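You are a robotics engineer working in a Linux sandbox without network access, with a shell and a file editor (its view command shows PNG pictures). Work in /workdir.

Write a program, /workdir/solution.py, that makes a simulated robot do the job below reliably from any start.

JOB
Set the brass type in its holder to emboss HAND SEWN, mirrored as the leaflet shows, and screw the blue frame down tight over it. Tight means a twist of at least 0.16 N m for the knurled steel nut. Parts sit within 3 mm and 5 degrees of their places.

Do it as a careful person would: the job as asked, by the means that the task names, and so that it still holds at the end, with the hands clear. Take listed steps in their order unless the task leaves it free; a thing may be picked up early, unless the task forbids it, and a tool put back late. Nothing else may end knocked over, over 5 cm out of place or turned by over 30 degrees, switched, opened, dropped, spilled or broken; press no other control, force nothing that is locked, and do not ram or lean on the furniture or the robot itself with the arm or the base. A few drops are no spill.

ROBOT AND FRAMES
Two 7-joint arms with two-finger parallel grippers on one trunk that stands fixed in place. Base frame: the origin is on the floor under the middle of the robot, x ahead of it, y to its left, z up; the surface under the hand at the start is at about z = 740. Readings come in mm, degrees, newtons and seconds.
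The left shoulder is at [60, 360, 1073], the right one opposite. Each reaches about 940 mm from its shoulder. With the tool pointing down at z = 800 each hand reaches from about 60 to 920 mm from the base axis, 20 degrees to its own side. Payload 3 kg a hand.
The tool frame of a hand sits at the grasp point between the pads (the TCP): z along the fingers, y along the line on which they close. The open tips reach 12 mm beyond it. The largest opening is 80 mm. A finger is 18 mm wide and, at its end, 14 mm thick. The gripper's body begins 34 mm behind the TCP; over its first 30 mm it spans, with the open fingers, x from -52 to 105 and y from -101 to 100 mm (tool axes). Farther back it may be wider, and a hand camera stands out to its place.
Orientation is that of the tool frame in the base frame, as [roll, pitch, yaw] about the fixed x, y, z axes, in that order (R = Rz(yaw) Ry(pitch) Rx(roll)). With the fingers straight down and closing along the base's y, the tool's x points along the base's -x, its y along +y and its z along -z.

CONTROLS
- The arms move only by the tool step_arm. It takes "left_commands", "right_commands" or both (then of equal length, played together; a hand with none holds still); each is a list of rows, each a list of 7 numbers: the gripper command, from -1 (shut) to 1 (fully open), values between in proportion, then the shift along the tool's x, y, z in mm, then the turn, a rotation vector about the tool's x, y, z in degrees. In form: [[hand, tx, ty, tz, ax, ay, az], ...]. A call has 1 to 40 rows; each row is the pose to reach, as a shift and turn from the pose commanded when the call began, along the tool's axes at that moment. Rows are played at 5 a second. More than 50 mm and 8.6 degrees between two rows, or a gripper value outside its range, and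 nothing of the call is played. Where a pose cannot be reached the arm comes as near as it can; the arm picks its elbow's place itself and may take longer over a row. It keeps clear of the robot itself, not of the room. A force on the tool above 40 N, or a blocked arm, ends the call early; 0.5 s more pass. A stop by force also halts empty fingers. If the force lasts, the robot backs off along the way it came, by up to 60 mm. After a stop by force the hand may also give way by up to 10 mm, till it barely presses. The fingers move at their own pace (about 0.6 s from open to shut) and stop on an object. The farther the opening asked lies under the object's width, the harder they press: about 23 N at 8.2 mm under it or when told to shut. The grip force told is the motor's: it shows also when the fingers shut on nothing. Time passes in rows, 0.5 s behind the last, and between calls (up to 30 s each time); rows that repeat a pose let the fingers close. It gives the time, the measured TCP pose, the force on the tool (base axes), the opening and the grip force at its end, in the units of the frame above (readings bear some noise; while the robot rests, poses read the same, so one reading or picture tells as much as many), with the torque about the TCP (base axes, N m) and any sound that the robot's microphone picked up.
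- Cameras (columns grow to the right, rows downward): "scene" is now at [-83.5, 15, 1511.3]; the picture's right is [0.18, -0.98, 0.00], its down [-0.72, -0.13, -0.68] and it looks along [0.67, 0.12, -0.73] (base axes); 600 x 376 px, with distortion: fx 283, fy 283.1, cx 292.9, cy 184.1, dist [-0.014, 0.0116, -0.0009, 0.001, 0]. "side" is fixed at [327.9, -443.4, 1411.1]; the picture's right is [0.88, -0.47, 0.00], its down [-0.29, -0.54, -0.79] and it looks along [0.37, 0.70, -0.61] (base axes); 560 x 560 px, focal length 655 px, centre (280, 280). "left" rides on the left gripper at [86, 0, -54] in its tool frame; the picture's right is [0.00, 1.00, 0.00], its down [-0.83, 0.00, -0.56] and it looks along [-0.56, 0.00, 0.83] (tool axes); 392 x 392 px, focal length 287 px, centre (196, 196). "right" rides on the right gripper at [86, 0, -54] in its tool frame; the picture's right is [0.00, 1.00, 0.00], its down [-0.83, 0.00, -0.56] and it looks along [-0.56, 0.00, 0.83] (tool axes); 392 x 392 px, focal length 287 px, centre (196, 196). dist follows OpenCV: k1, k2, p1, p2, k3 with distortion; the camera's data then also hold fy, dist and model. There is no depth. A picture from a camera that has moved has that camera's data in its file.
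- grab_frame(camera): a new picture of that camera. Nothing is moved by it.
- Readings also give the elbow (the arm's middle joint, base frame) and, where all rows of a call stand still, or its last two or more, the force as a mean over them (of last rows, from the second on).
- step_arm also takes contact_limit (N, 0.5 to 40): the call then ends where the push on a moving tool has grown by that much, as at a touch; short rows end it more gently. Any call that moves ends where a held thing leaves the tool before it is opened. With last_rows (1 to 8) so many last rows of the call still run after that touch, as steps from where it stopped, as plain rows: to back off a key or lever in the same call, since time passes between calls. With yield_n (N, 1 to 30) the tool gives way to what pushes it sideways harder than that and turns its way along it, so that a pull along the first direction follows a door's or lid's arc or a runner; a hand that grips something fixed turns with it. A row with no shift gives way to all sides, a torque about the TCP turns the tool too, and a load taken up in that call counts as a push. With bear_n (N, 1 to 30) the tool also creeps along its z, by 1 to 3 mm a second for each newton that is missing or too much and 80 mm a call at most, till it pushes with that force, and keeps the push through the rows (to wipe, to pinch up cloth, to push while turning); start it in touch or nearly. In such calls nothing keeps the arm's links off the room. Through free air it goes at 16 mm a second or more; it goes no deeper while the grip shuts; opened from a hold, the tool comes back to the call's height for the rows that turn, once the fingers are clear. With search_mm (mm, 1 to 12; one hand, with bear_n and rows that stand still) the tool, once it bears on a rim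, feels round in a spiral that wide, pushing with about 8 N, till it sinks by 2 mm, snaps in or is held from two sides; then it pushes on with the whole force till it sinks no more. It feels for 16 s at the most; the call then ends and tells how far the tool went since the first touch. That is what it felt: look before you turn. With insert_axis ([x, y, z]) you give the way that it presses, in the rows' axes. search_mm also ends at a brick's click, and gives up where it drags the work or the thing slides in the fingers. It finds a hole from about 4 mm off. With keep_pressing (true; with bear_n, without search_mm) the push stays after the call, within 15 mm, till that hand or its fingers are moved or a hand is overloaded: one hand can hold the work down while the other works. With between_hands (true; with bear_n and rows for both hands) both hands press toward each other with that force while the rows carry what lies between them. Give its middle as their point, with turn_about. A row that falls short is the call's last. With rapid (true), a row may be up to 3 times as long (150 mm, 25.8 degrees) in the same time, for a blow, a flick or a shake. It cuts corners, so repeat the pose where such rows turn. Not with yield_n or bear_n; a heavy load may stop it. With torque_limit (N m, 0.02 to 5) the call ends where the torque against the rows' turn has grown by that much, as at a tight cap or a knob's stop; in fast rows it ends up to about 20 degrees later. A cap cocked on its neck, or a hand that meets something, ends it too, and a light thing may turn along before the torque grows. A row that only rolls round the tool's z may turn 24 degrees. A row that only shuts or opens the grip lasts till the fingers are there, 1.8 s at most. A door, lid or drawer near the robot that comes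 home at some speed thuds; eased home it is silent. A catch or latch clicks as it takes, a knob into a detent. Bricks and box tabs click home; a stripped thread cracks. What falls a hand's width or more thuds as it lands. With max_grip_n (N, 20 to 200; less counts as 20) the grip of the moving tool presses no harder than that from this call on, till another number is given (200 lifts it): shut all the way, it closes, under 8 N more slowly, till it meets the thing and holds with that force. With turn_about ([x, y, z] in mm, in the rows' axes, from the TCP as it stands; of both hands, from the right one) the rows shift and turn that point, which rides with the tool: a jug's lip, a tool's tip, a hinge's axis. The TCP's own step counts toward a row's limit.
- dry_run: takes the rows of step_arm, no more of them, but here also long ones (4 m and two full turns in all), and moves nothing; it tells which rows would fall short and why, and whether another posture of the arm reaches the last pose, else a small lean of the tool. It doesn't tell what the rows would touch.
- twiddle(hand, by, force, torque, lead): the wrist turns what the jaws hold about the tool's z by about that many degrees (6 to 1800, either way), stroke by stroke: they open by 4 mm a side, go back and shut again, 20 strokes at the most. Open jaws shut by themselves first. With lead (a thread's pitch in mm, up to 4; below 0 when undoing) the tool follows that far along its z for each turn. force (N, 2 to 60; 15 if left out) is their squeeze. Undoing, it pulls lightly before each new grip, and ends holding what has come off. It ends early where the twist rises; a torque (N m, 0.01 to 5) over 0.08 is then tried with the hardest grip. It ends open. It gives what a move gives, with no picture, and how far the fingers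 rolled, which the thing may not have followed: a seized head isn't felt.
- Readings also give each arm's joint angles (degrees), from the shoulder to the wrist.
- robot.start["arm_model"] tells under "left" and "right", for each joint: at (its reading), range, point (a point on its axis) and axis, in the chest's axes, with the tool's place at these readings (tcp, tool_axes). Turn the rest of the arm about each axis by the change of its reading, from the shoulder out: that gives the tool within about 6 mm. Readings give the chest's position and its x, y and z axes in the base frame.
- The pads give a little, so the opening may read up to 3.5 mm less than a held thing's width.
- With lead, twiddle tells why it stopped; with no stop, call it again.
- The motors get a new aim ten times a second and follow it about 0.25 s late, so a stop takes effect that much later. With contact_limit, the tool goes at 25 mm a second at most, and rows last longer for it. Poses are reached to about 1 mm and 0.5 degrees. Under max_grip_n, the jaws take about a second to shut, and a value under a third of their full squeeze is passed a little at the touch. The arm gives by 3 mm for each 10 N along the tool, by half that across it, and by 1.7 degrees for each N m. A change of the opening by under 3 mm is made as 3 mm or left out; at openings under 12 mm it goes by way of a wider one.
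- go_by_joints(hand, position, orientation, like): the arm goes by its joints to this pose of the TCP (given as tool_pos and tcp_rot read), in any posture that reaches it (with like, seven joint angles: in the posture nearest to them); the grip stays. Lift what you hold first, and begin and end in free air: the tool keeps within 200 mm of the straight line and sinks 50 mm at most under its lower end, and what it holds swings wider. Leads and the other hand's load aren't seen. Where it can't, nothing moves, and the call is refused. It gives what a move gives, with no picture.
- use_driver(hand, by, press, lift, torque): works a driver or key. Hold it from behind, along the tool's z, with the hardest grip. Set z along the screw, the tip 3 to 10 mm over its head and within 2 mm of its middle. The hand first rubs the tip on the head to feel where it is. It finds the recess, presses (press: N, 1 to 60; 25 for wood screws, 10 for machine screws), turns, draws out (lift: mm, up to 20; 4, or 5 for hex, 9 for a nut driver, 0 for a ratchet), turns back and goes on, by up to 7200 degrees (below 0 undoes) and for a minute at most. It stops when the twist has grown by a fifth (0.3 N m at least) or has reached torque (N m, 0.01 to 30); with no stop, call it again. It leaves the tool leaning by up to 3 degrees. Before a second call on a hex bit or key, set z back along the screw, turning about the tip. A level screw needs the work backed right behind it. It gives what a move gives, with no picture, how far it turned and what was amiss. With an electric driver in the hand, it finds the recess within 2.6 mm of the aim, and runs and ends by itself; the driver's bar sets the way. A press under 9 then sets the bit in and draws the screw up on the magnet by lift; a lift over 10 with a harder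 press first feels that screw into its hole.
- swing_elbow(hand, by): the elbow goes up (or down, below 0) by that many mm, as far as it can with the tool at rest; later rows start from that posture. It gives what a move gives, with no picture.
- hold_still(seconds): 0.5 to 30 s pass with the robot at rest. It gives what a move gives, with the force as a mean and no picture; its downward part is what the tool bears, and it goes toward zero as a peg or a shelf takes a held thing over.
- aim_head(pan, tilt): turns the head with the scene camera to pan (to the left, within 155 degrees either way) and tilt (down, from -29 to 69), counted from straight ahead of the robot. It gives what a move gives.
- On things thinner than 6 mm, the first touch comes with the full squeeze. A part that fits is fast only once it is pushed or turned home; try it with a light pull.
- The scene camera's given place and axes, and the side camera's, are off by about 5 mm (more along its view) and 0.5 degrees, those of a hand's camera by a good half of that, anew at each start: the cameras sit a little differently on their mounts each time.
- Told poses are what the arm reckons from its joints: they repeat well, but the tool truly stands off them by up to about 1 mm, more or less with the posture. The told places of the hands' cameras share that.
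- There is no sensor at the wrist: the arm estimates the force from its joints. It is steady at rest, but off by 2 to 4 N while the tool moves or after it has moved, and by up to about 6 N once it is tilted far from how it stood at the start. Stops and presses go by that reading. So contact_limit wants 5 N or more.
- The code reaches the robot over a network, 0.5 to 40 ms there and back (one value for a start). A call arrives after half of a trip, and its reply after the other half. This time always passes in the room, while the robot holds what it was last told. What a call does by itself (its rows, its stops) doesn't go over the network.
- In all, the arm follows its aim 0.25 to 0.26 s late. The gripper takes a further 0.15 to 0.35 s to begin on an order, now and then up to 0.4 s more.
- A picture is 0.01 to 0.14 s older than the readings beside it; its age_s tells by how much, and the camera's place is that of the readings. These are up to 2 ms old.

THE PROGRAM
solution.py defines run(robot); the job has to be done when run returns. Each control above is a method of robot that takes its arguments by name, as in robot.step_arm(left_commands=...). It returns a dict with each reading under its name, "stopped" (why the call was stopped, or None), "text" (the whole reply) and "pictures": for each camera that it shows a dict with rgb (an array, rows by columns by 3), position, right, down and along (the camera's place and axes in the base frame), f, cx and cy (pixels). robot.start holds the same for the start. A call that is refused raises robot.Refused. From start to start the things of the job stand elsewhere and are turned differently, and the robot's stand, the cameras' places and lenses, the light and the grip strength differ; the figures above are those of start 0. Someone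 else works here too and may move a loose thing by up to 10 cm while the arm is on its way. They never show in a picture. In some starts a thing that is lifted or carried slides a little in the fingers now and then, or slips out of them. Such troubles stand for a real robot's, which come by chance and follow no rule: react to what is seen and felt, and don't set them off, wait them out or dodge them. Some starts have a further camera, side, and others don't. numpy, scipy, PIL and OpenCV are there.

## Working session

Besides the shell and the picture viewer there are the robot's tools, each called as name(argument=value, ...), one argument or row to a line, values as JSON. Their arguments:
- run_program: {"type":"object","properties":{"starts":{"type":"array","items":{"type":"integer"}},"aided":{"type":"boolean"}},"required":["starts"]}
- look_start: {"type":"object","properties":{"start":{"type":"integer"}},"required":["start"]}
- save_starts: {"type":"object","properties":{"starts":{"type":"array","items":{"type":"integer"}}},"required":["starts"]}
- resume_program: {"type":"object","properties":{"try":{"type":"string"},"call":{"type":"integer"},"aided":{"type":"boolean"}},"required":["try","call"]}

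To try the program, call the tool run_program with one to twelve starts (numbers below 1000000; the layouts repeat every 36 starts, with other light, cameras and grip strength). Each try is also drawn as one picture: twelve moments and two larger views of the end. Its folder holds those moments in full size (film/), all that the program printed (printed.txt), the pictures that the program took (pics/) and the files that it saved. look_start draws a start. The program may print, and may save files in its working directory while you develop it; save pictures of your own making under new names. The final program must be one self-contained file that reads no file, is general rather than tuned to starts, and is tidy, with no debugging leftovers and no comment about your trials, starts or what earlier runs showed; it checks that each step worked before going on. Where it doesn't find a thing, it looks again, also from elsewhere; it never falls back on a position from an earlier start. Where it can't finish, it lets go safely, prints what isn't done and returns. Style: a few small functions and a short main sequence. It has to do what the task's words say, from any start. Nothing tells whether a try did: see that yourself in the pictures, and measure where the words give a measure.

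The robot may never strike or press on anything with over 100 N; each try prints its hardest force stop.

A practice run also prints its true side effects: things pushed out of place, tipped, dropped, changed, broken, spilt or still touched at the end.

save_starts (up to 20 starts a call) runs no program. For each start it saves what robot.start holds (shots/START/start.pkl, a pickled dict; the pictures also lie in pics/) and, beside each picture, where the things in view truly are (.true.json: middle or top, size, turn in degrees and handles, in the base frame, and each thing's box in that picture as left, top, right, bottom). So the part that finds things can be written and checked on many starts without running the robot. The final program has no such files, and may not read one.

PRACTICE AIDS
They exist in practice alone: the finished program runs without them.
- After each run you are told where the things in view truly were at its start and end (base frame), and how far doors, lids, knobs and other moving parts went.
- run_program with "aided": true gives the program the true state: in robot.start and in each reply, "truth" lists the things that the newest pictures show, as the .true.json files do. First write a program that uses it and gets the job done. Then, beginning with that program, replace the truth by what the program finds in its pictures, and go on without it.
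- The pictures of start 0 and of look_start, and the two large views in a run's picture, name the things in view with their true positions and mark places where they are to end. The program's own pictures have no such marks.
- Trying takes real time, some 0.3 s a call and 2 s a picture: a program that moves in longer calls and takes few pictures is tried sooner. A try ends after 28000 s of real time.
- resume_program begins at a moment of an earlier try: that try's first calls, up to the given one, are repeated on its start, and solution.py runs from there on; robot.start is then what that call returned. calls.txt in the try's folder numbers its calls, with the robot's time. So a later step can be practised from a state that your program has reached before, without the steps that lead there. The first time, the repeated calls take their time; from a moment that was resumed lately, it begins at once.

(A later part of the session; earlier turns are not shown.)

```bash
cd /workdir && cat src/g_bench.py
```

```text
# ---------------------------------------------------------------- the bench

def filled(corners, spacing):
    """Points all over the faces of a box."""
    low, high = corners.min(0), corners.max(0)
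    points = grid(*[np.linspace(a, b, int((b - a) / spacing) + 2) for a, b in zip(low, high)])
    return points[((points == low) | (points == high)).any(1)]


HAND = np.concatenate([filled(box(52, 204, -60, -36), 10), filled(box(66, 204, -105, -60), 14),
                       filled(box(24, 50, -100, -47, x=-42), 10), filled(box(100, 140, -150, -105, y=-20), 20),
                       filled(box(100, 100, -290, -150), 30),
                       apply(shift(86, 0, -54) @ turn(y=-34), filled(box(26, 30, -22, 0), 8))])
FINGERS = np.r_[filled(box(20, 15, -9, 12, y=7.5), 4), filled(box(22, 20, -36, -20, y=17), 7)]


def clearance(heights, tool, opening):
    """How far the hand stays above a map of heights."""
    fingers = FINGERS + [0, opening / 2, 0]
    points = apply(tool, np.r_[HAND, fingers, fingers * [1, -1, 1]]) - MAP[0, 0]
    cells = np.clip(np.int32(points[:, :2].round()), 0, np.array(heights.shape) - 1)
    return np.min(points[:, 2] - heights[tuple(cells.T)])


def raised(heights, bodies):
    """A map of heights, in cells of 1 mm, with these convex bodies standing on it."""
    tops = np.zeros_like(heights)
    for body in sorted((body - MAP[0, 0] for body in bodies), key=lambda body: body[:, 2].max()):
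        paint(tops, body[:, 1::-1], body[:, 2].max())
    return np.maximum(heights, tops)


class Bench:
    """The two arms, and what is known of the things before them."""

    def __init__(self, robot):
        self.left, self.right = self.arms = [Arm(robot, "left"), Arm(robot, "right")]
        self.holder = self.frame = self.leaflet = None
        self.loose = []                 # blocks and nuts that lie about
        self.fitted = []                # parts on the holder, each with its pose in the holder's frame
        self.spots = []                 # places that are still to be looked at
        self.needed = list(ROW) + ["nut", "nut"]
        self.outlooks = cycle([(0, 0), (60, -25), (-60, -50)])      # how each overview is shifted and turned
        self.bare = None                # the map of bare table top
        self.ground = np.zeros(np.int32(np.array(MAP.shape[:2]) * CELL), np.float32)

    def map_ground(self, views):
        """Notes the bare table top, and the heights of what stays on it: trays, the frame's rest and the leaflet."""
        self.bare = np.uint8(chart(views, "table", TRAY / 2) > 0.5)
        trays = cv2.morphologyEx(np.uint8(chart(views, "table", TRAY) < 0.5), cv2.MORPH_OPEN, np.ones((28, 28)))
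        x, y, _ = np.moveaxis(apply(inv(self.leaflet.pose), MAP), 2, 0)
        leaflet = np.clip((y + 6) * 2.75, 0, 270) * (abs(x) < 218)
        ground = cv2.resize(np.float32(np.maximum(trays * TRAY, leaflet)), self.ground.shape[::-1], interpolation=cv2.INTER_NEAREST)
        self.ground = raised(ground, [apply(self.frame.pose, body) for body in FRAME_REST])

    def things(self):
        fitted = [Thing(part.name, part.shape, self.holder.pose @ place) for part, place in self.fitted]
        return [self.holder] + [self.frame] * (self.frame is not None) + self.loose + fitted

    def heights(self, without):
        bodies = [apply(t.pose, body) for t in self.things() if t is not without for body in t.shape.bodies]
        return raised(self.ground, bodies + [circle(20, 40 if kind == "block" else 19) + spot for kind, spot in self.spots])

    def route(self, arm, start, goal):
        """Poses that lead up from start, across well clear of the leaflet, and down to goal."""
        height = max(TRAVEL, min(start[2, 3], goal[2, 3]))
        ends = [at([*pose[:2, 3], max(height, pose[2, 3])], pose) for pose in (start, goal)]
        across = arm.path(*ends)
        halfway = across[len(across) // 2].copy()
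        halfway[2, 3] = max(end[2, 3] for end in ends)
        for back in (0, 50, 100, 150):
            stops = [start, ends[0], *(shift(x=-back) @ pose for pose in (ends[0], halfway, ends[1])), ends[1], goal]
            if gap(at([*start[:2, 3], goal[2, 3]], start), goal) < 8 and np.linalg.norm(rotvec(inv(start) @ goal)) < 8:
                stops = [start, goal]
            poses = [pose for a, b in zip(stops, stops[1:]) if not np.allclose(a, b, atol=0.01) for pose in arm.path(a, b)]
            if all(clearance(self.ground, pose, arm.opening) > 0 for pose in poses if pose[2, 3] >= TRAVEL):
                break
        return poses + [goal]

    def park(self, arm):
        if gap(arm.pose, arm.rest) > 30:
            self.travel(arm, arm.rest)
            if arm.wound and not arm.load:
                arm.unwind()

    def make_way(self, arm):
        self.park(self.right if arm is self.left else self.left)

    def can_visit(self, arm, goals):
        if not all(map(arm.reaches, goals)):
            return False
        self.make_way(arm)
        return arm.can_follow([pose for a, b in zip([arm.aim] + goals, goals) for pose in self.route(arm, a, b)])

    def travel(self, arm, goal):
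        """Brings an arm to a pose in free air, with the other one out of its way."""
        if goal is not arm.rest:
            self.make_way(arm)
        stopped = arm.play(self.route(arm, arm.aim, goal) + [goal] * 2)
        arm.aim = arm.pose
        if stopped or gap(arm.pose, goal) > 12:
            raise Trouble(f"the {arm.name} arm did not get where it should: {stopped}")

    def views(self, arm, poses):
        views = []
        for pose in poses:
            arm.opening = SHUT if arm.load else 80.0
            self.travel(arm, pose)
            views.append(arm.look())
        return views


# ---------------------------------------------------------------- looking

def overview(bench, aside, yaw):
    """Pictures of the whole work place, from high up."""
    views = []
    for arm, near, far in ((bench.right, 60, -180), (bench.left, 540, 300)):
        corners = ((600, near), (400, near), (400, far), (600, far))
        views += bench.views(arm, [shift(x, y + aside, TABLE + 260) @ turn(z=yaw * arm.side) @ DOWN for x, y in corners])
    return views


def look_around(bench, arm, thing):
    """Pictures from three sides of the end of a long thing that is nearer to an arm."""
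    over = min(apply(thing.pose, [[-90, 0, 95], [90, 0, 95]]), key=lambda end: np.linalg.norm(end - arm.shoulder))
    poses = [shift(*over) @ turn(z=arm.easy_yaw(over) + yaw) @ DOWN for yaw in (110, 0, -110)]
    return bench.views(arm, [pose for pose in poses if bench.can_visit(arm, [pose])])


def survey(bench):
    """Finds the leaflet and the frame, sets the cameras right by that, finds the holder and notes where parts may lie."""
    views = overview(bench, *next(bench.outlooks))
    bench.leaflet, bench.frame = find_leaflet(views), find_frame(views)
    bench.map_ground(views)
    close = [view for arm in bench.arms for view in look_around(bench, arm, bench.frame)]
    if calibrate(bench.arms, bench.frame, views + close) < 0.7:
        raise Trouble("the pictures of the frame do not agree")
    bench.leaflet, bench.holder = find_leaflet(views), find_holder(views + close)
    bench.map_ground(views)
    note_spots(bench, views)


def note_spots(bench, views, near=None):
    """Lists the places that show a part of which nothing is known yet: all on this work place, or those near a point."""
    def is_new(spot):
        known = [t.middle for t in bench.things() if t.shape not in (HOLDER, FRAME)] + [place for _, place in bench.spots]
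        return all(np.linalg.norm((spot - place)[:2]) > 15 for place in known)

    for view in views:
        view.ignore(bench.leaflet)
    spots = [(kind, spot) for kind, spot in find_spots(views) if is_new(spot)]
    if near is None:
        spots = ranked((spot[1], kind, spot) for kind, spot in spots if abs(spot[1] - bench.holder.middle[1]) < 485)
    else:
        spots = ranked((-np.linalg.norm((spot - near)[:2]), kind, spot) for kind, spot in spots)
        spots = [found for found in spots if found[0] > -220]
    bench.spots = [(kind, spot) for _, kind, spot in spots] + bench.spots


def looks_at(bench, point, distance=1.0):
    """Pairs of pictures of a point, each from other sides, as far as the hands get there."""
    arms = sorted(bench.arms, key=lambda arm: gap(arm.pose, shift(*point)))
    for pitch, yaw, arm in product((0, 15, 30), (0, -45, 45, -80, 80), arms):
        frame = shift(*point[:2], TABLE + 16) @ turn(z=heading(point - arm.shoulder) + yaw) @ turn(y=-pitch)
        poses = [frame @ shift(*np.multiply(eye, distance) + [86, 0, -54]) @ DOWN for eye in ((-50, -25, 134), (-120, 25, 134))]
        if all(clearance(bench.ground, pose, 80) > 12 for pose in poses) and bench.can_visit(arm, poses):
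            yield bench.views(arm, poses)


def look_over(bench, point):
    """Pictures of the surroundings of a point."""
    for views in looks_at(bench, point, 2.3):
        return views
    return overview(bench, *next(bench.outlooks))


def inspect(bench, kind, spot):
    """Takes a close look at a spot, from two sides if need be, and notes the part that lies there."""
    for views in islice(looks_at(bench, spot), 2):
        part = (find_nut if kind == "nut" else find_block)(spot, views)
        if part:
            if all(np.linalg.norm(part.middle - thing.middle) > 10 for thing in bench.things()):
                bench.loose.append(part)
            return


def lacking(bench, kind):
    """Whether more nuts, or more blocks, are needed than are known."""
    known = Counter(part.name for part in bench.loose)
    missing = Counter(bench.needed) - known
    nuts = missing.pop("nut", 0)
    return nuts > 0 if kind == "nut" else sum(missing.values()) > known[UNREAD]


def find_parts(bench, name):
    """The loose parts of this name; for a sign that shows nowhere, the unread blocks, the nearest in width first."""
    for attempt in range(4):
        if attempt:
            note_spots(bench, overview(bench, *next(bench.outlooks)))
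        while wanted := [k for k, (kind, _) in enumerate(bench.spots) if lacking(bench, kind)]:
            inspect(bench, *bench.spots.pop(wanted[0]))
        parts = [(-gap(part.pose, bench.holder.pose), part) for part in bench.loose if part.name == name]
        if not parts and name != "nut":
            parts = [(-abs(np.ptp(p.shape.corners[:, 0]) - SIGNS[name][0]), p) for p in bench.loose if p.name == UNREAD]
        if parts:
            return [part for _, part in ranked(parts)]
    raise Missing(f"no {name} was found")
```

```bash
cd /workdir && cat src/h_handle.py
```

```text
# ---------------------------------------------------------------- taking things up and setting them down

# How a block may be set down: upright, on an edge of its foot from which it rights itself, or on one of its sides.
ATTITUDES = [turn(), turn(x=20), turn(x=-20), turn(y=90), turn(y=-90), turn(x=100), turn(x=-100)]
BLOCK_GRIP, NUT_GRIP = 25.0, 13.6       # height of the TCP over a part's sole
HELD = (1, 0.3, 0.2, 0.4, 0.5, 0.3)     # the spread of a held thing's pose, in the tool's axes
SLID = (4, 0.3, 2, 0.4, 6, 0.3)         # the same, if it has slid between the fingers


@dataclass
class Grasp:
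    arm: Arm
    tool: np.ndarray
    opening: float
    grip: np.ndarray                    # the tool's pose in the thing's frame


def workable(tool, roll=0.6):
    """Whether the hand points down enough, with its camera not too low."""
    return abs(tool[2, 1]) < roll and -0.66 < tool[2, 0] < 0.88 and tool[2, 2] < -0.45


def grasp_at(arm, heights, pose, grip, opening, slack):
    """The grasp with this grip, lifted by up to slack to clear what is about; None if there is none."""
    tool = pose @ grip
    if not arm.reaches(tool):
        return None
    lift = max(0, 1.2 - min(clearance(heights, tool @ shift(z=back), opening) for back in (0, -16)))
    tool = shift(z=lift) @ tool
    return Grasp(arm, tool, opening, inv(pose) @ tool) if lift <= slack else None


def square_grips(part, pose):
    """Grips on two opposite sides of a part, each with a cost and an attitude in which it can set the part down."""
    nut = part.name == "nut"
    for spin, lean in product(range(0, 360, 30 if nut else 90), range(-180, 180, 5)):
        grip = shift(z=NUT_GRIP if nut else BLOCK_GRIP) @ turn(z=spin) @ turn(y=lean) @ DOWN
        if workable(pose @ grip):
            for attitude in ATTITUDES[:1] if nut else ATTITUDES:
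                if workable(attitude @ grip, 0.1):
                    yield tilt(attitude) + 10 * (spin % 180 > 0 and not nut), grip, attitude


def loose_grips(part, pose):
    """Grips from any side, which do for carrying a part as it lies; each with a cost and that attitude."""
    x, y, _ = apply(pose, part.shape.middle)
    top, attitude = apply(pose, part.shape.corners)[:, 2].max(), at([0, 0, 0], pose)
    for yaw, lean in product(range(0, 360, 10), range(-40, 61, 10)):
        grip = inv(pose) @ shift(x, y, top - 5) @ turn(z=yaw) @ shift(x=lean / 8) @ turn(y=lean) @ DOWN
        yield 150 + 3 * np.degrees(np.arccos(abs(grip[:3, 1]).max() - 1e-9)), grip, attitude


def ways_to_move(bench, part, pose, heights):
    """Grasps on a part that lies at pose, each with the attitude in which it can be set down; the best first."""
    top = apply(pose, part.shape.corners)[:, 2].max()
    ways = [(4 * play - cost - tilt(pose @ grip @ DOWN) / 2, play, grip, attitude)
            for cost, grip, attitude in [*square_grips(part, pose), *loose_grips(part, pose)] for play in (9, 4)]
    for (_, play, grip, attitude), arm in product(ranked(ways), bench.arms):
        span = 2 * abs(apply(inv(grip), part.shape.corners)[:, 1]).max()
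        tip = apply(pose @ grip, [[9, 0, 12], [-9, 0, 12]])[:, 2].min()
        grasp = grasp_at(arm, heights, pose, grip, span + play, top - 7 - tip)
        if grasp:
            yield grasp, attitude


def free_places(bench, heights):
    """Points on the bare table with room around them, before both arms; the best first."""
    bare = bench.bare * (cv2.resize(heights, MAP.shape[1::-1], interpolation=cv2.INTER_AREA) == 0)
    room = np.minimum(cv2.distanceTransform(np.uint8(bare), cv2.DIST_L2, 5) * CELL, 110)
    worth = np.where(room > 45, room - np.linalg.norm(MAP[..., :2] - [450, 60], axis=2) / 3, -999)
    return peaks(np.float32(worth), -60, 50)[:6]


def resting_places(bench, part, attitude, heights):
    """Poses in which to leave a part in this attitude, so that the left hand can go on with it."""
    low = apply(attitude, part.shape.corners)[:, 2].min() - part.shape.corners[:, 2].min()
    centred = at(-apply(attitude, part.shape.middle) * [1, 1, 0] - [0, 0, low], attitude)
    upright = tilt(attitude) < 50
    for place in free_places(bench, heights):
        if upright:
            best = heading(bench.holder.pose[:, 0]) - heading(attitude[:, 0])
        else:
            best = bench.left.easy_yaw(place) - 70 - heading(attitude[:, 2])
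        for yaw in sorted(range(-150, 181, 30), key=abs)[:12 if upright else 5]:
            pose = shift(*place) @ turn(z=best + yaw) @ centred
            if upright or any(tilt(then) < tilt(attitude) - 45 for _, then in islice(ways_to_move(bench, part, pose, heights), 1)):
                yield pose


def take(bench, thing, grasp):
    """Takes a thing up, after a last look at where it is."""
    arm, approach = grasp.arm, inv(thing.pose) @ grasp.tool
    arm.opening = grasp.opening
    bench.travel(arm, shift(z=50) @ grasp.tool)
    pose, met = fit(thing.shape, thing.pose, [arm.look()], FLAT, reaches=(7, 5, 4, 3, 2))
    if met < 0.4 or gap(pose, thing.pose) > 6:
        raise Lost(thing, f"the {thing.name} is no longer where it was")
    thing.pose = pose
    tool = pose @ approach
    if arm.play(arm.path(arm.aim, tool @ shift(z=-16), 12) + arm.path(tool @ shift(z=-16), tool, 6) + [tool] * 2, contact_limit=12):
        raise Lost(thing, f"the fingers met something on their way to the {thing.name}")
    arm.set_fingers(SHUT)
    if not 8 < arm.width < grasp.opening - 2:
        raise Lost(thing, f"the fingers did not shut on the {thing.name}")
    x, _, z, _ = inv(tool) @ arm.pose[:, 3]
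    arm.load, arm.grip = thing, grasp.grip @ shift(x, 0, z)
    bench.loose = [part for part in bench.loose if part is not thing]


def check_grip(arm, view):
    """Measures how the load sits in the fingers now. Returns the share of its edges that are met."""
    def fitted(spread, doubt, x, z=0, lean=0):
        start = view.tool @ shift(x, 0, z) @ turn(y=lean) @ inv(arm.grip)
        pose, met = fit(arm.load.shape, start, [view], spread, view.tool, (8, 6, 4, 3, 2))
        return met - doubt - np.linalg.norm(rotvec(inv(view.tool) @ pose @ arm.grip)) / 200, met, pose

    fits = [fitted(HELD, 0, x) for x in (-1.5, 0, 1.5)]
    _, met, pose = best_of(fits + [fitted(SLID, 0.1, *start) for start in grid([-3, 0, 3], [0, 4, 8], [-20, 0, 20])])
    arm.grip = inv(pose) @ view.tool
    return met


def let_go(bench, arm, opening):
    """Takes the push off the hand as it opens, and lifts it."""
    arm.load, arm.opening = None, opening
    arm.play([arm.pose] * 2)
    bench.travel(arm, shift(z=45) @ arm.aim)


def set_down(bench, arm, pose):
    """Sets the load on the table at pose, and looks how it came to rest."""
    part = arm.load
    bench.travel(arm, shift(z=12) @ pose @ arm.grip)
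    arm.move(shift(z=-3) @ pose @ arm.grip, 1.5, contact_limit=7)
    let_go(bench, arm, arm.width + 12)
    if part.name == "frame":
        bench.frame = part
    else:
        inspect(bench, "nut" if part.name == "nut" else "block", np.r_[apply(pose, part.shape.middle)[:2], TABLE])


def find_place(bench, grasp, poses, heights, visits):
    """The first of the poses at which the arm can let go of what it holds, after these visits."""
    for pose in poses:
        there = grasp_at(grasp.arm, heights, pose, grasp.grip, grasp.opening, 3 if tilt(pose) < 30 else 10)
        if there and bench.can_visit(grasp.arm, visits + [there.tool]):
            return there.tool @ inv(grasp.grip)
    return None


def put_aside(bench, arm):
    """Stands the load on a free place of the table; the frame goes back to where it lay."""
    part, heights = arm.load, bench.heights(arm.load)
    poses = [part.pose] if part.name == "frame" else resting_places(bench, part, turn(), heights)
    pose = find_place(bench, Grasp(arm, arm.pose, arm.width + 8, arm.grip), poses, heights, [])
    if pose is None:
        raise Missing(f"there is no room for the {part.name}")
    set_down(bench, arm, pose)


def restage(bench, part):
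    """Moves a part to where the left hand can take it better, standing it up if that can be done."""
    heights, places = bench.heights(part), {}
    for grasp, attitude in ways_to_move(bench, part, part.pose, heights):
        if not bench.can_visit(grasp.arm, [grasp.tool]):
            continue
        if id(attitude) not in places:
            places[id(attitude)] = list(islice(resting_places(bench, part, attitude, heights), 24 if tilt(attitude) < 50 else 8))
        pose = find_place(bench, grasp, places[id(attitude)], heights, [grasp.tool])
        if pose is not None:
            take(bench, part, grasp)
            return set_down(bench, grasp.arm, pose)
    raise Missing(f"the {part.name} cannot be grasped where it lies")


def fetch(bench, name, choices):
    """Gets a part into the left hand. choices(part) lists the grips that will do, each with the pose it is to go to."""
    for _ in range(6):
        parts = find_parts(bench, name)
        for part in (part for part in parts if part.name == name):
            heights = bench.heights(part)
            for play, (grip, goal) in product((10, 6), choices(part)):
                grasp = workable(part.pose @ grip) and grasp_at(bench.left, heights, part.pose, grip, 21 + play, 2)
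                if grasp and clearance(bench.ground, goal @ grip, 30) > 0 and bench.can_visit(bench.left, [grasp.tool, goal @ grip]):
                    take(bench, part, grasp)
                    return goal
        restage(bench, parts[0])
    raise Trouble(f"the {name} did not come to hand")
```

```bash
cd /workdir && cat src/i_job.py
```

```text
# ---------------------------------------------------------------- the job

def sight_holder(bench, view):
    """Measures where the holder's long edges run in a picture. Its ends show too little to go by."""
    pose = bench.holder.pose
    others = [(t.shape, t.pose) for t in bench.things()[1:]] + [(view.arm.load.shape, view.tool @ inv(view.arm.grip))]
    fits = [fit(HOLDER, pose, [view], (0.01, 2, 0.01, 0.01, 0.01, yaw), pose, (6, 4, 3, 2), others) for yaw in (0.01, 1)]
    pose, met = fits[0] if fits[0][1] > fits[1][1] - 0.06 else fits[1]
    if met < 0.3:
        raise Lost(bench.holder, "the holder is no longer where it was")
    bench.holder.pose = pose


def sight_stud(bench, view, side):
    """Measures where a stud stands out of the frame, and moves the holder's place to suit."""
    foot = apply(bench.holder.pose, [side * STUD, 0, DECK + 5])
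    start = shift(*foot) @ turn(z=heading(view.camera[:3, 3] - foot))
    met, pose = best_of(fit(STUD_END, start @ shift(x, y), [view], (3, 3, 0.01, 0.01, 0.01, 0.01), reaches=(4, 3, 2))[::-1]
                        for x, y in grid([-2, 0, 2], [-2, 0, 2]))
    if met < 0.5:
        raise Lost(bench.holder, "the holder is no longer where it was")
    bench.holder.pose = pose @ inv(start) @ bench.holder.pose


def hover(bench, place, above):
    """Brings the load near a place on the holder, and measures how it is held. Returns the picture."""
    arm = bench.left
    bench.travel(arm, bench.holder.pose @ shift(*above) @ place @ arm.grip)
    view = arm.look()
    if check_grip(arm, view) < 0.3:
        raise Trouble(f"the {arm.load.name} sits badly in the fingers")
    return view


def lower(bench, place, start, tries, step, margin, force=9):
    """Lowers the load from start above a place on the holder, at each of these offsets till it sinks to within margin.

    Returns the height over the place at which it seems to sit.
    """
    arm = bench.left
    for x, y in tries:
        goal = bench.holder.pose @ shift(x, y) @ place @ arm.grip
        arm.move(shift(z=start) @ goal)
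        arm.move(shift(z=-1) @ goal, step, contact_limit=force)
        height = (inv(bench.holder.pose) @ arm.pose @ inv(arm.grip) - place)[2, 3]
        if height < margin:
            return height
        arm.move(shift(z=start - height) @ arm.aim)
    raise Trouble(f"the {arm.load.name} does not go down")


def check_seat(bench, thing, place, slack=2.8):
    """Looks whether a thing sits in its place on the holder, and notes it there."""
    goal, others = bench.holder.pose @ place, [(t.shape, t.pose) for t in bench.things()]
    thing.pose, met = fit(thing.shape, goal, [bench.left.look()], (2, 1, 2, 2, 2, 2), reaches=(7, 5, 4, 3, 2), blocked=others)
    if met < 0.35 or gap(thing.pose, goal) > slack or tilt(thing.pose) > 5:
        raise Lost(thing, f"the {thing.name} does not sit in its place")
    bench.fitted.append((thing, place))


def set_block(bench, index):
    """Sets a block in the channel, close against the one before it."""
    arm, sign = bench.left, ROW[index]
    width = SIGNS[sign][0]
    slot = shift(sum(SIGNS[s][0] for s in ROW[:index]) + (width - CHANNEL) / 2, 0, FLOOR)
    aside = np.clip(10.5 - width / 2, 0, 3.5) if index else 0

    def choices(_):
        places = [slot @ turn(z=spin) for spin in ((0, 180) if sign in SYMMETRIC else (0,))]
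        tools = [slot @ shift(aside, 0, BLOCK_GRIP) @ turn(z=spin) @ DOWN for spin in (0, 180)]
        tools.sort(key=lambda tool: abs(arm.yaw(bench.holder.pose @ tool) - arm.easy_yaw(bench.holder.middle)))
        return [(inv(place) @ tool, bench.holder.pose @ place) for tool in tools for place in places]

    goal = fetch(bench, sign, choices)
    place = inv(bench.holder.pose) @ goal
    sight_holder(bench, hover(bench, place, (0, 0, 45)))
    last = index == len(ROW) - 1
    room = 0.6 if last else 3
    height = lower(bench, place, 36, [(room + x, y) for x, y in ((0, 0), (1, 0), (0, 1), (0, -1), (-1, 0))], 5, 5)
    if not last:
        arm.move(bench.holder.pose @ shift(-1.2, 0, height) @ place @ arm.grip, 1.2)
    block = arm.load
    let_go(bench, arm, 30)
    check_seat(bench, block, place)
    bench.needed.remove(sign)


def set_frame(bench):
    """Lays the frame over the type and onto the studs."""
    arm, frame = bench.left, bench.frame
    heights = bench.heights(frame)
    place = shift(z=DECK) @ turn(z=0 if frame.pose[:3, 0] @ bench.holder.pose[:3, 0] > 0 else 180)
    grips = [turn(z=spin) @ shift(-14, 0, 12.4) @ DOWN for spin in (0, 180)]
    grips.sort(key=lambda grip: abs(arm.yaw(frame.pose @ grip) - arm.easy_yaw(frame.middle)))
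    grasps = [grasp_at(arm, heights, frame.pose, grip, opening, 1.5) for opening in (56, 50) for grip in grips]
    grasps = [grasp for grasp in grasps if grasp and bench.can_visit(arm, [grasp.tool, bench.holder.pose @ place @ grasp.grip])]
    if not grasps:
        raise Missing("the frame cannot be grasped where it lies")
    take(bench, frame, grasps[0])
    bench.frame = None
    sight_holder(bench, hover(bench, place, (0, 60 * np.sign(apply(inv(bench.holder.pose), frame.middle)[1]), 50)))
    arm.move(bench.holder.pose @ shift(z=45) @ place @ arm.grip)
    lower(bench, place, 26, [(0, 0), (0, 1), (0, -1), (1, 0), (-1, 0), (1, 1), (-1, -1), (1, -1), (-1, 1)], 3, 5)
    let_go(bench, arm, 54)
    check_seat(bench, frame, place)


def start_nut(bench, place):
    """Feels for the tip of a stud with the held nut, till that sinks onto the thread."""
    arm = bench.left
    sight_stud(bench, hover(bench, place, (0, 0, 24)), np.sign(place[0, 3]))
    tries = np.r_[grid([0, -1.3, 1.3], [0], [0]), grid([-0.7, 0.7], [-1.2, 1.2], [0]), grid([-2.6, 2.6], [0], [0])]
    if tilt(arm.grip @ DOWN) < 6:
        lower(bench, place, 6.5, (tries @ (place @ arm.grip)[:3, :3].T)[:, :2], 1, 1.6, 6)
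        check_grip(arm, arm.look())
    if tilt(arm.grip @ DOWN) > 6:
        raise Trouble("the nut sits aslant in the fingers")


def rolled(start, axis, angle, step, sink=0.0):
    """Poses that turn the tool clockwise about the upright through the point axis, as it sinks."""
    count = int(abs(angle) / step + 0.99)
    shares = np.arange(1, count + 1) / max(count, 1)
    return [shift(*axis) @ shift(z=-sink * k) @ turn(z=-angle * k) @ inv(shift(*axis)) @ start for k in shares]


def twist(arm, point, yaw, angle, step):
    """Grips the nut afresh with the hand at a point and heading, turns it and lets go.

    Returns the twist at the end of the turn: what the wrist's reading falls by as the fingers open.
    """
    start = shift(*point) @ turn(z=arm.yaw(arm.aim)) @ DOWN
    arm.play(arm.path(arm.aim, start) + rolled(start, point, arm.yaw(start) - yaw, 22))
    arm.set_fingers(SHUT)
    if arm.width < 17:
        raise Trouble("the nut came off its stud")
    arm.play(rolled(arm.aim, point, angle, step, PITCH * angle / 360))
    held = arm.torque[2]
    arm.set_fingers(29)
    return held - arm.torque[2]


def run_down(bench, place):
    """Screws the started nut down, till several short twists have each met the twist asked for."""
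    arm = bench.left
    x, y, top = (bench.holder.pose @ place)[:3, 3]
    seat, wound = TABLE + DECK + 5, arm.yaw(arm.aim)
    arm.play(rolled(arm.aim, (arm.pose @ inv(arm.grip))[:3, 3], 160, 8), bear_n=4)
    arm.load = None
    arm.set_fingers(29)
    for height in np.arange(top - 0.5, seat - 0.3, -PITCH * STROKE / 360):
        twist(arm, [x, y, height + NUT_GRIP + 1], wound, STROKE, 19)
    point, twists = [x, y, seat + NUT_GRIP + 0.8], []
    for _ in range(6):
        twist(arm, point, wound, STROKE, 19)
        twists += [twist(arm, point, wound - STROKE + 7.5 * k, 10, 2) for k in range(8)]
        if sum(value > TIGHT for value in twists) >= 3:
            return
    raise Missing("the nut does not get tight")


def screw_nut(bench, side):
    """Starts a nut on one of the studs, runs it down onto the frame and tightens it."""
    arm = bench.left
    stud = apply(bench.holder.pose, [side * STUD, 0, STUD_TOP - 3])
    wound = arm.easy_yaw(stud) + STROKE / 2

    def choices(nut):
        grips = [(spin, shift(z=NUT_GRIP) @ turn(z=spin) @ DOWN) for spin in range(0, 360, 15)]
        grips.sort(key=lambda g: abs(arm.yaw(nut.pose @ g[1]) - arm.easy_yaw(nut.middle)) + 400 * abs((nut.pose @ g[1])[2, 1]))
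        return [(grip, shift(*stud) @ turn(z=wound - spin)) for spin, grip in grips]

    place = inv(bench.holder.pose) @ fetch(bench, "nut", choices)
    nut = arm.load
    start_nut(bench, place)
    run_down(bench, place)
    let_go(bench, arm, 32)
    try:
        check_seat(bench, nut, shift(side * STUD, 0, DECK + 5), 6)
    except Lost as lost:
        raise Missing("the nut is tight, but not down on the frame") from lost
    bench.needed.remove("nut")


def empty_hands(bench):
    """Sets down what the hands hold and lifts them clear. Returns the things that have dropped, each with where."""
    dropped = []
    for arm in bench.arms:
        if arm.load and arm.width < 6:
            dropped.append((arm.load, arm.pose[:3, 3]))
        elif arm.load:
            put_aside(bench, arm)
        if gap(arm.pose, arm.rest) > 30:
            let_go(bench, arm, max(arm.opening, arm.width + 8))
    return dropped


def recover(bench, trouble):
    """Empties the hands, and looks for what has gone astray."""
    astray = [(trouble.thing, trouble.thing.middle)] if isinstance(trouble, Lost) else []
    for thing, point in empty_hands(bench) + astray:
        bench.loose = [part for part in bench.loose if part is not thing]
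        if thing.name == "holder":
            find_holder_again(bench)
        elif thing.name == "frame":
            bench.frame = find_fallen_frame(look_over(bench, point))
        else:
            note_spots(bench, look_over(bench, point), point)


def find_holder_again(bench):
    """Finds the holder near its old place; with the frame on it, by that frame."""
    views = look_over(bench, bench.holder.middle)
    if not any(part.name == "frame" for part, _ in bench.fitted):
        bench.holder.pose = find_holder(views).pose
        return
    pose = find_frame(views, DECK).pose @ shift(z=-DECK)
    bench.holder.pose = pose @ turn(z=0 if pose[:3, 0] @ bench.holder.pose[:3, 0] > 0 else 180)


def persist(bench, step, *arguments):
    """Does a step, and after a mishap sets things right and does it again."""
    mishap = None
    for _ in range(6):
        try:
            if mishap:
                recover(bench, mishap)
            if bench.left.wound:
                bench.park(bench.left)
            return step(bench, *arguments)
        except Trouble as trouble:
            print("Trying again:", trouble)
            mishap = trouble
    raise Missing("it went wrong time and again")


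def run(robot):
    bench = Bench(robot)
    steps = [("the survey of the bench", survey)]
    steps += [(f"block {k + 1} ({sign})", set_block, k) for k, sign in enumerate(ROW)]
    steps += [("the frame", set_frame), ("the first nut", screw_nut, -1), ("the second nut", screw_nut, 1)]
    try:
        while steps:
            persist(bench, *steps[0][1:])
            steps.pop(0)
    except (Trouble, Missing, robot.Refused) as trouble:
        print(f"Stopped, as {trouble}. Not done:", ", ".join(step[0] for step in steps))
        with suppress(Trouble, Missing, robot.Refused):
            empty_hands(bench)
    for arm in bench.arms:
        with suppress(Trouble, robot.Refused):
            bench.park(arm)
```

```bash
cd /workdir && cat src/b_view.py src/c_shapes.py
```

```text
# ---------------------------------------------------------------- pictures

CELL = 2.5                              # the maps of the table top
MAP_X, MAP_Y = np.arange(150, 1250, CELL), np.arange(-600, 1000, CELL)
MAP = grid(MAP_X, MAP_Y, [TABLE]).reshape(len(MAP_X), len(MAP_Y), 3)
FINGER = [grid([-10, 10], [0, 16], [-9, 12]), np.r_[grid([-11, 11], [6, 20], [-8]), grid([-12, 12], [8, 32], [-22, -40])]]


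def paint(picture, pixels, value):
    """Fills the convex outline of some pixels."""
    cv2.fillConvexPoly(picture, cv2.convexHull(np.int32(np.clip(pixels, -2000, 2000) * 8)), value, shift=3)


class View:
    """A picture of a hand camera, with its pixels sorted by colour."""

    def __init__(self, picture, arm):
        self.arm, self.tool = arm, arm.pose
        self.told = shift(*picture["position"])
        self.told[:3, :3] = np.transpose([picture[axis] for axis in ("right", "down", "along")])
        self.focus, self.middle = picture["f"], np.array([picture["cx"], picture["cy"]]) - 0.5
        rgb = cv2.GaussianBlur(np.float32(picture["rgb"]), (0, 0), 0.6) + 3
        self.tone = np.sqrt(rgb)
        self.free = np.ones(rgb.shape[:2], np.float32)
        for part, side in product(FINGER, (-1, 1)):
            paint(self.free, self.project(apply(self.tool, (part + [0, arm.width / 2, 0]) * [1, side, 1])), 0)
        if arm.balance is None:
            green = rgb[rgb.argmax(2) == 1]
            arm.balance = np.float32([0.77, 1, 0.9] / np.median(green / green[:, 1:2], 0))
        red, green, blue = np.log(rgb * arm.balance).transpose(2, 0, 1)
        self.light = red
        red, blue = red - green, blue - green
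        self.brass = (blue < -0.25) & (red + blue < -0.17) & ((red > -0.15) | (blue < -0.4))
        self.table = (red < -0.15) & (blue < -0.03) & ~self.brass
        self.blue = (blue > 0.2) & (red < -0.08)
        self.grey = (abs(red + 0.03) < 0.13) & (abs(blue - 0.06) < 0.13)
        self.wood = (red > 0.1) & ~self.brass
        self.dark = (green < np.log(85)) & ~self.brass & ~self.table

    @property
    def camera(self):
        return self.told @ self.arm.lens

    def project(self, points):
        local = apply(inv(self.camera), points)
        return local[..., :2] / np.maximum(local[..., 2:], 1) * self.focus + self.middle

    def ignore(self, thing):
        """Leaves out the part of the picture that a thing fills."""
        local = inv(thing.pose) @ self.camera
        rays = (grid(*map(range, self.free.shape))[:, ::-1] - self.middle) / self.focus
        filled = thing.shape.hides(apply(local, 1000 * np.c_[rays, np.ones(len(rays))]), local[:3, 3])
        self.free[cv2.dilate(np.uint8(filled).reshape(self.free.shape), np.ones((9, 9))) > 0] = 0

    def sample(self, layer, points):
        """The values of a layer of the picture at a table of points."""
        return cv2.remap(np.float32(layer), np.float32(self.project(points)), None, cv2.INTER_LINEAR)


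def chart(views, layer, height):
    """A map of the share of the views that show a colour at this height over the table; NaN where none sees it."""
    points = MAP + [0, 0, height]
    shown, seen = np.moveaxis(sum(v.sample(np.dstack([getattr(v, layer) * v.free, v.free]), points) for v in views), 2, 0)
    return shown / np.where(seen > 0.5, seen, np.nan)


def peaks(values, least, apart):
    """The places on a map where it has its summits, the highest first."""
    summits = (values > least) & (values >= cv2.dilate(values, np.ones((5, 5))))
    found = []
    for place in MAP[summits][np.argsort(-values[summits])]:
        if all(np.linalg.norm(place - other) > apart for other in found):
            found.append(place)
    return found

# ---------------------------------------------------------------- shapes, and fitting them to pictures

def box(length, depth, bottom, top, x=0.0, y=0.0):
    return grid([x - length / 2, x + length / 2], [y - depth / 2, y + depth / 2], [bottom, top])


def rectangle(length, depth, z):
    return [(sx * length / 2, sy * depth / 2, z) for sx, sy in ((1, 1), (-1, 1), (-1, -1), (1, -1), (1, 1))]


def circle(radius, z, x=0.0, count=16):
    angles = np.linspace(0, 2 * np.pi, count + 1)
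    radius /= np.cos(np.pi / count) ** 0.67
    return np.c_[x + radius * np.cos(angles), radius * np.sin(angles), np.full(count + 1, z)]


class Shape:
    """Convex bodies that hide what is behind them, and points along the edges that pictures show."""

    def __init__(self, bodies, lines, spacing=2.0):
        self.bodies, self.corners = bodies, np.concatenate(bodies)
        self.middle = (self.corners.min(0) + self.corners.max(0)) / 2
        self.faces = [np.unique(ConvexHull(body).equations.round(6), axis=0) for body in bodies]
        points, ways = [], []
        for a, b in [pair for line in lines for pair in zip(np.array(line), np.array(line)[1:])]:
            count = max(1, round(np.linalg.norm(b - a) / spacing))
            points += [a + (b - a) * (k + 0.5) / count for k in range(count)]
            ways += [unit(b - a)] * count
        self.points, self.ways = np.array(points), np.array(ways)

    def hides(self, points, eye):
        """Which of the points cannot be seen from the eye."""
        hidden = np.zeros(len(points), bool)
        for faces in self.faces:
            outside, rate = points @ faces[:, :3].T + faces[:, 3] + 0.25, (eye - points) @ faces[:, :3].T + 1e-9
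            enter = np.where(rate < 0, -outside / rate, 0).max(1)
            hidden |= np.maximum(enter, 0) < np.where(rate > 0, -outside / rate, 1).min(1)
        return hidden


def block_shape(width, height):
    """A type block. Its origin lies in its sole, x runs along the row and y toward the top of its letter."""
    lines = [rectangle(width - 0.6, 26.4, 0.7), rectangle(width - 1.4, 19.6, height + 0.2)]
    for sx, sy in product((-0.5, 0.5), repeat=2):
        lines += [[(sx * width, sy * depth, z) for depth, z in ((27, 1.5), (27, 10.2), (21, 10.2), (21, height - 1))]]
        lines += [[(sx * width, sy * depth, 10.2), (0, sy * depth, 10.2)] for depth in (21, 27)]
    return Shape([box(width - 0.4, 26.6, 0.5, 10.2), box(width - 0.4, 20.6, 10.2, height - 0.3)], lines)


STUD, FLOOR, DECK, STUD_TOP = 128.5, 12.0, 23.0, 37.0        # the holder: x of the studs, and heights
CHANNEL = 184.5
HOLDER = Shape([box(287, 50, 0, FLOOR), box(12, 40, 0, 19, y=45), box(24, 60, 0, 25, y=93)]
               + [box(287, 10, 0, DECK, y=y) for y in (-20, 20)] + [box(50, 50, 0, DECK, x=x) for x in (-118.5, 118.5)]
               + [box(4, 4, 0, STUD_TOP, x=x) for x in (-STUD, STUD)],
               [rectangle(287, 50, DECK), rectangle(186.6, 29.6, DECK), rectangle(CHANNEL, 27.6, FLOOR)], 4)
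FRAME_REST = [box(225, 44, -14, 0)] + [box(30, 62, -14, 10, x=x) for x in (-103, 103)]
FRAME = Shape([box(285, 10, 0, 4.1, y=y) for y in (-17, 17)] + [box(49, 44, 0, 4.1, x=x) for x in (-118, 118)],
              [rectangle(285, 44, 3.9), rectangle(187, 23, 3.9)] + [circle(3.5, 3.9, x, 8) for x in (-STUD, STUD)], 4)
NUT = Shape([np.r_[circle(10, 0), circle(10.8, 0.9), circle(10.8, 10), circle(10, 10.8)]],
            [circle(10.1, 11, count=24), circle(11, 10.1, count=24), circle(3.5, 11, count=12)])
STUD_END = Shape([box(2, 2, 0, 8)],
                 [np.r_[circle(3, 8.4)[4:13], circle(3, 0)[12:], circle(3, 0)[1:5], circle(3, 8.4)[4:5]]], 1)
LEAFLET = Shape([np.r_[box(420, 193, -1, 0, y=96.5), box(420, 1, 264, 265, y=96.5)]],
                [[(-210, 40, 110), (-210, 0, 0), (210, 0, 0), (210, 40, 110)]], 8)


def find_edges(shape, pose, view, reach, blocked=()):
    """Looks across the visible edges of a shape, up to reach pixels, for those in the picture.

    Returns points on the edges, the pixels that each moves across its edge for a mm along x, y and z,
    how many pixels off the edge of the picture lies, and how strong that is.
    """
    eye, points = view.camera[:3, 3], apply(pose, shape.points)
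    pixels = view.project(points)
    shown = (pixels > 4).all(1) & (pixels < np.array(view.free.shape[::-1]) - 5).all(1)
    shown[shown] = view.free[tuple(np.int32(pixels[shown].round()).T[::-1])] > 0
    for other, place in [(shape, pose), *blocked]:
        shown &= ~other.hides(apply(inv(place), points), apply(inv(place), eye))
    if not shown.any():
        return np.zeros((0, 3)), np.zeros((0, 3)), np.zeros(0), np.zeros(0)
    points, pixels, ways = points[shown], pixels[shown], shape.ways[shown] @ pose[:3, :3].T
    slopes = (view.project(points[:, None] + 0.01 * np.eye(3)) - pixels[:, None]) / 0.01
    along = unit(np.einsum("nij,ni->nj", slopes, ways))
    across = along[:, ::-1] * [1, -1]
    steps = np.arange(-reach - 1, reach + 1.1, 0.25)
    lines = pixels[:, None] + steps[:, None] * across[:, None]
    tones = sum(cv2.remap(view.tone, np.float32(lines + k * along[:, None]), None, cv2.INTER_CUBIC) for k in (-1, 0, 1)) / 3
    change = np.linalg.norm(tones[:, 6:] - tones[:, :-6], axis=2)
    before, here, after, steps = change[:, :-2], change[:, 1:-1], change[:, 2:], steps[4:-4]
    summits = here * (here > before) * (here >= after)
    best = np.arange(len(points)), (summits * np.exp(-(steps / reach) ** 2)).argmax(1)
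    offsets = steps[best[1]] + np.clip((before - after)[best] / ((before + after - 2 * here)[best] - 1e-9), -1, 1) / 8
    return points, np.einsum("nij,nj->ni", slopes, across), offsets, np.clip((summits[best] - 0.15) / 0.7, 0, 1)


def levers(points, slopes, frame):
    """How the edges move in the picture for a shift (mm) and a turn (degrees) in a frame."""
    slopes = slopes @ frame[:3, :3]
    return np.c_[slopes, np.radians(np.cross(apply(inv(frame), points), slopes))]


def solve(rows, offsets, strengths, spread, so_far, scale):
    """The step that explains the offsets best, with outliers set aside and the whole way kept within its spread."""
    step, stiffness = np.zeros(len(spread)), 2 / np.square(spread)
    for width in (3 * scale, 2 * scale, scale, scale):
        weighed = rows.T * strengths / (1 + ((offsets - rows @ step) / width) ** 2)
        step = np.linalg.solve(weighed @ rows + np.diag(stiffness), weighed @ offsets - stiffness * so_far)
    return step


def fit(shape, pose, views, spread, frame=None, reaches=(5, 4, 3, 2, 2), blocked=()):
    """Moves a shape onto the edges in the views. Returns its pose and the share of its edges that are met.

    spread tells how far it is likely to be off along and about the axes of frame (the base's, if left out).
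    """
    frame = shift(*pose[:3, 3]) if frame is None else frame
    so_far = np.zeros(6)
    for reach in reaches:
        found = [find_edges(shape, pose, view, reach, blocked) for view in views]
        points, slopes, offsets, strengths = map(np.concatenate, zip(*found))
        rows = levers(points, slopes, frame)
        step = solve(rows, offsets, strengths, spread, so_far, reach / 4)
        pose, so_far = frame @ shift(*step[:3]) @ turn(*step[3:]) @ inv(frame) @ pose, so_far + step
    return pose, np.sum(strengths * np.exp(-(offsets - rows @ step) ** 2)) / (len(offsets) + 5)


FLAT = (20, 20, 0.01, 0.01, 0.01, 10)   # the spread of a thing that stands at a known height


def seek(shape, pose, views, span=4, spread=FLAT):
    """Fits a long, flat thing from starts up to span aside, so as not to be taken in by parallel edges.

    Returns its match and pose.
    """
    starts = [pose @ shift(x, y) for x, y in grid(np.arange(-span - 2, span + 3, 6), np.arange(-span, span + 1, 4))]
    return best_of(fit(shape, start, views, spread, reaches=(7, 6, 4, 3, 2))[::-1] for start in starts)


def calibrate(arms, thing, views):
    """Finds how the cameras truly sit on the hands, from a flat thing seen from several sides.

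    The thing is first fitted to each view apart. Returns the share of its edges that are then met in all.
    """
    spread = np.r_[np.tile([4, 4, 4, 0.4, 0.4, 0.4], len(arms)), FLAT]
    so_far = np.zeros(len(spread))
    for arm in arms:
        arm.lens = np.eye(4)
    views = [view for view in views if len(find_edges(thing.shape, thing.pose, view, 3)[0]) > 60]
    for apart, reach in [(True, 3)] + [(False, reach) for reach in (4, 3, 2, 2, 2)]:
        found = []
        for view in views:
            seen = seek(thing.shape, thing.pose, [view], 16, (20, 20, 8, 0.4, 0.4, 1))[1] if apart else thing.pose
            points, slopes, offsets, strengths = find_edges(thing.shape, seen, view, reach)
            offsets += np.sum(slopes * (points - apply(thing.pose @ inv(seen), points)), 1)
            rows = np.zeros((len(points), len(arms) + 1, 6))
            rows[:, arms.index(view.arm)] = -levers(points, slopes, view.camera)
            rows[:, -1] = levers(points, slopes, thing.pose)
            found.append((rows.reshape(len(points), len(spread)), offsets, strengths))
        step = solve(*map(np.concatenate, zip(*found)), spread, so_far, 3 if apart else reach / 4)
        so_far += step
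        *lenses, move = [shift(*part[:3]) @ turn(*part[3:]) for part in step.reshape(-1, 6)]
        thing.pose = thing.pose @ move
        for arm, lens in zip(arms, lenses):
            arm.lens = arm.lens @ lens
    return fit(thing.shape, thing.pose, views, FLAT, reaches=[2])[1]
```

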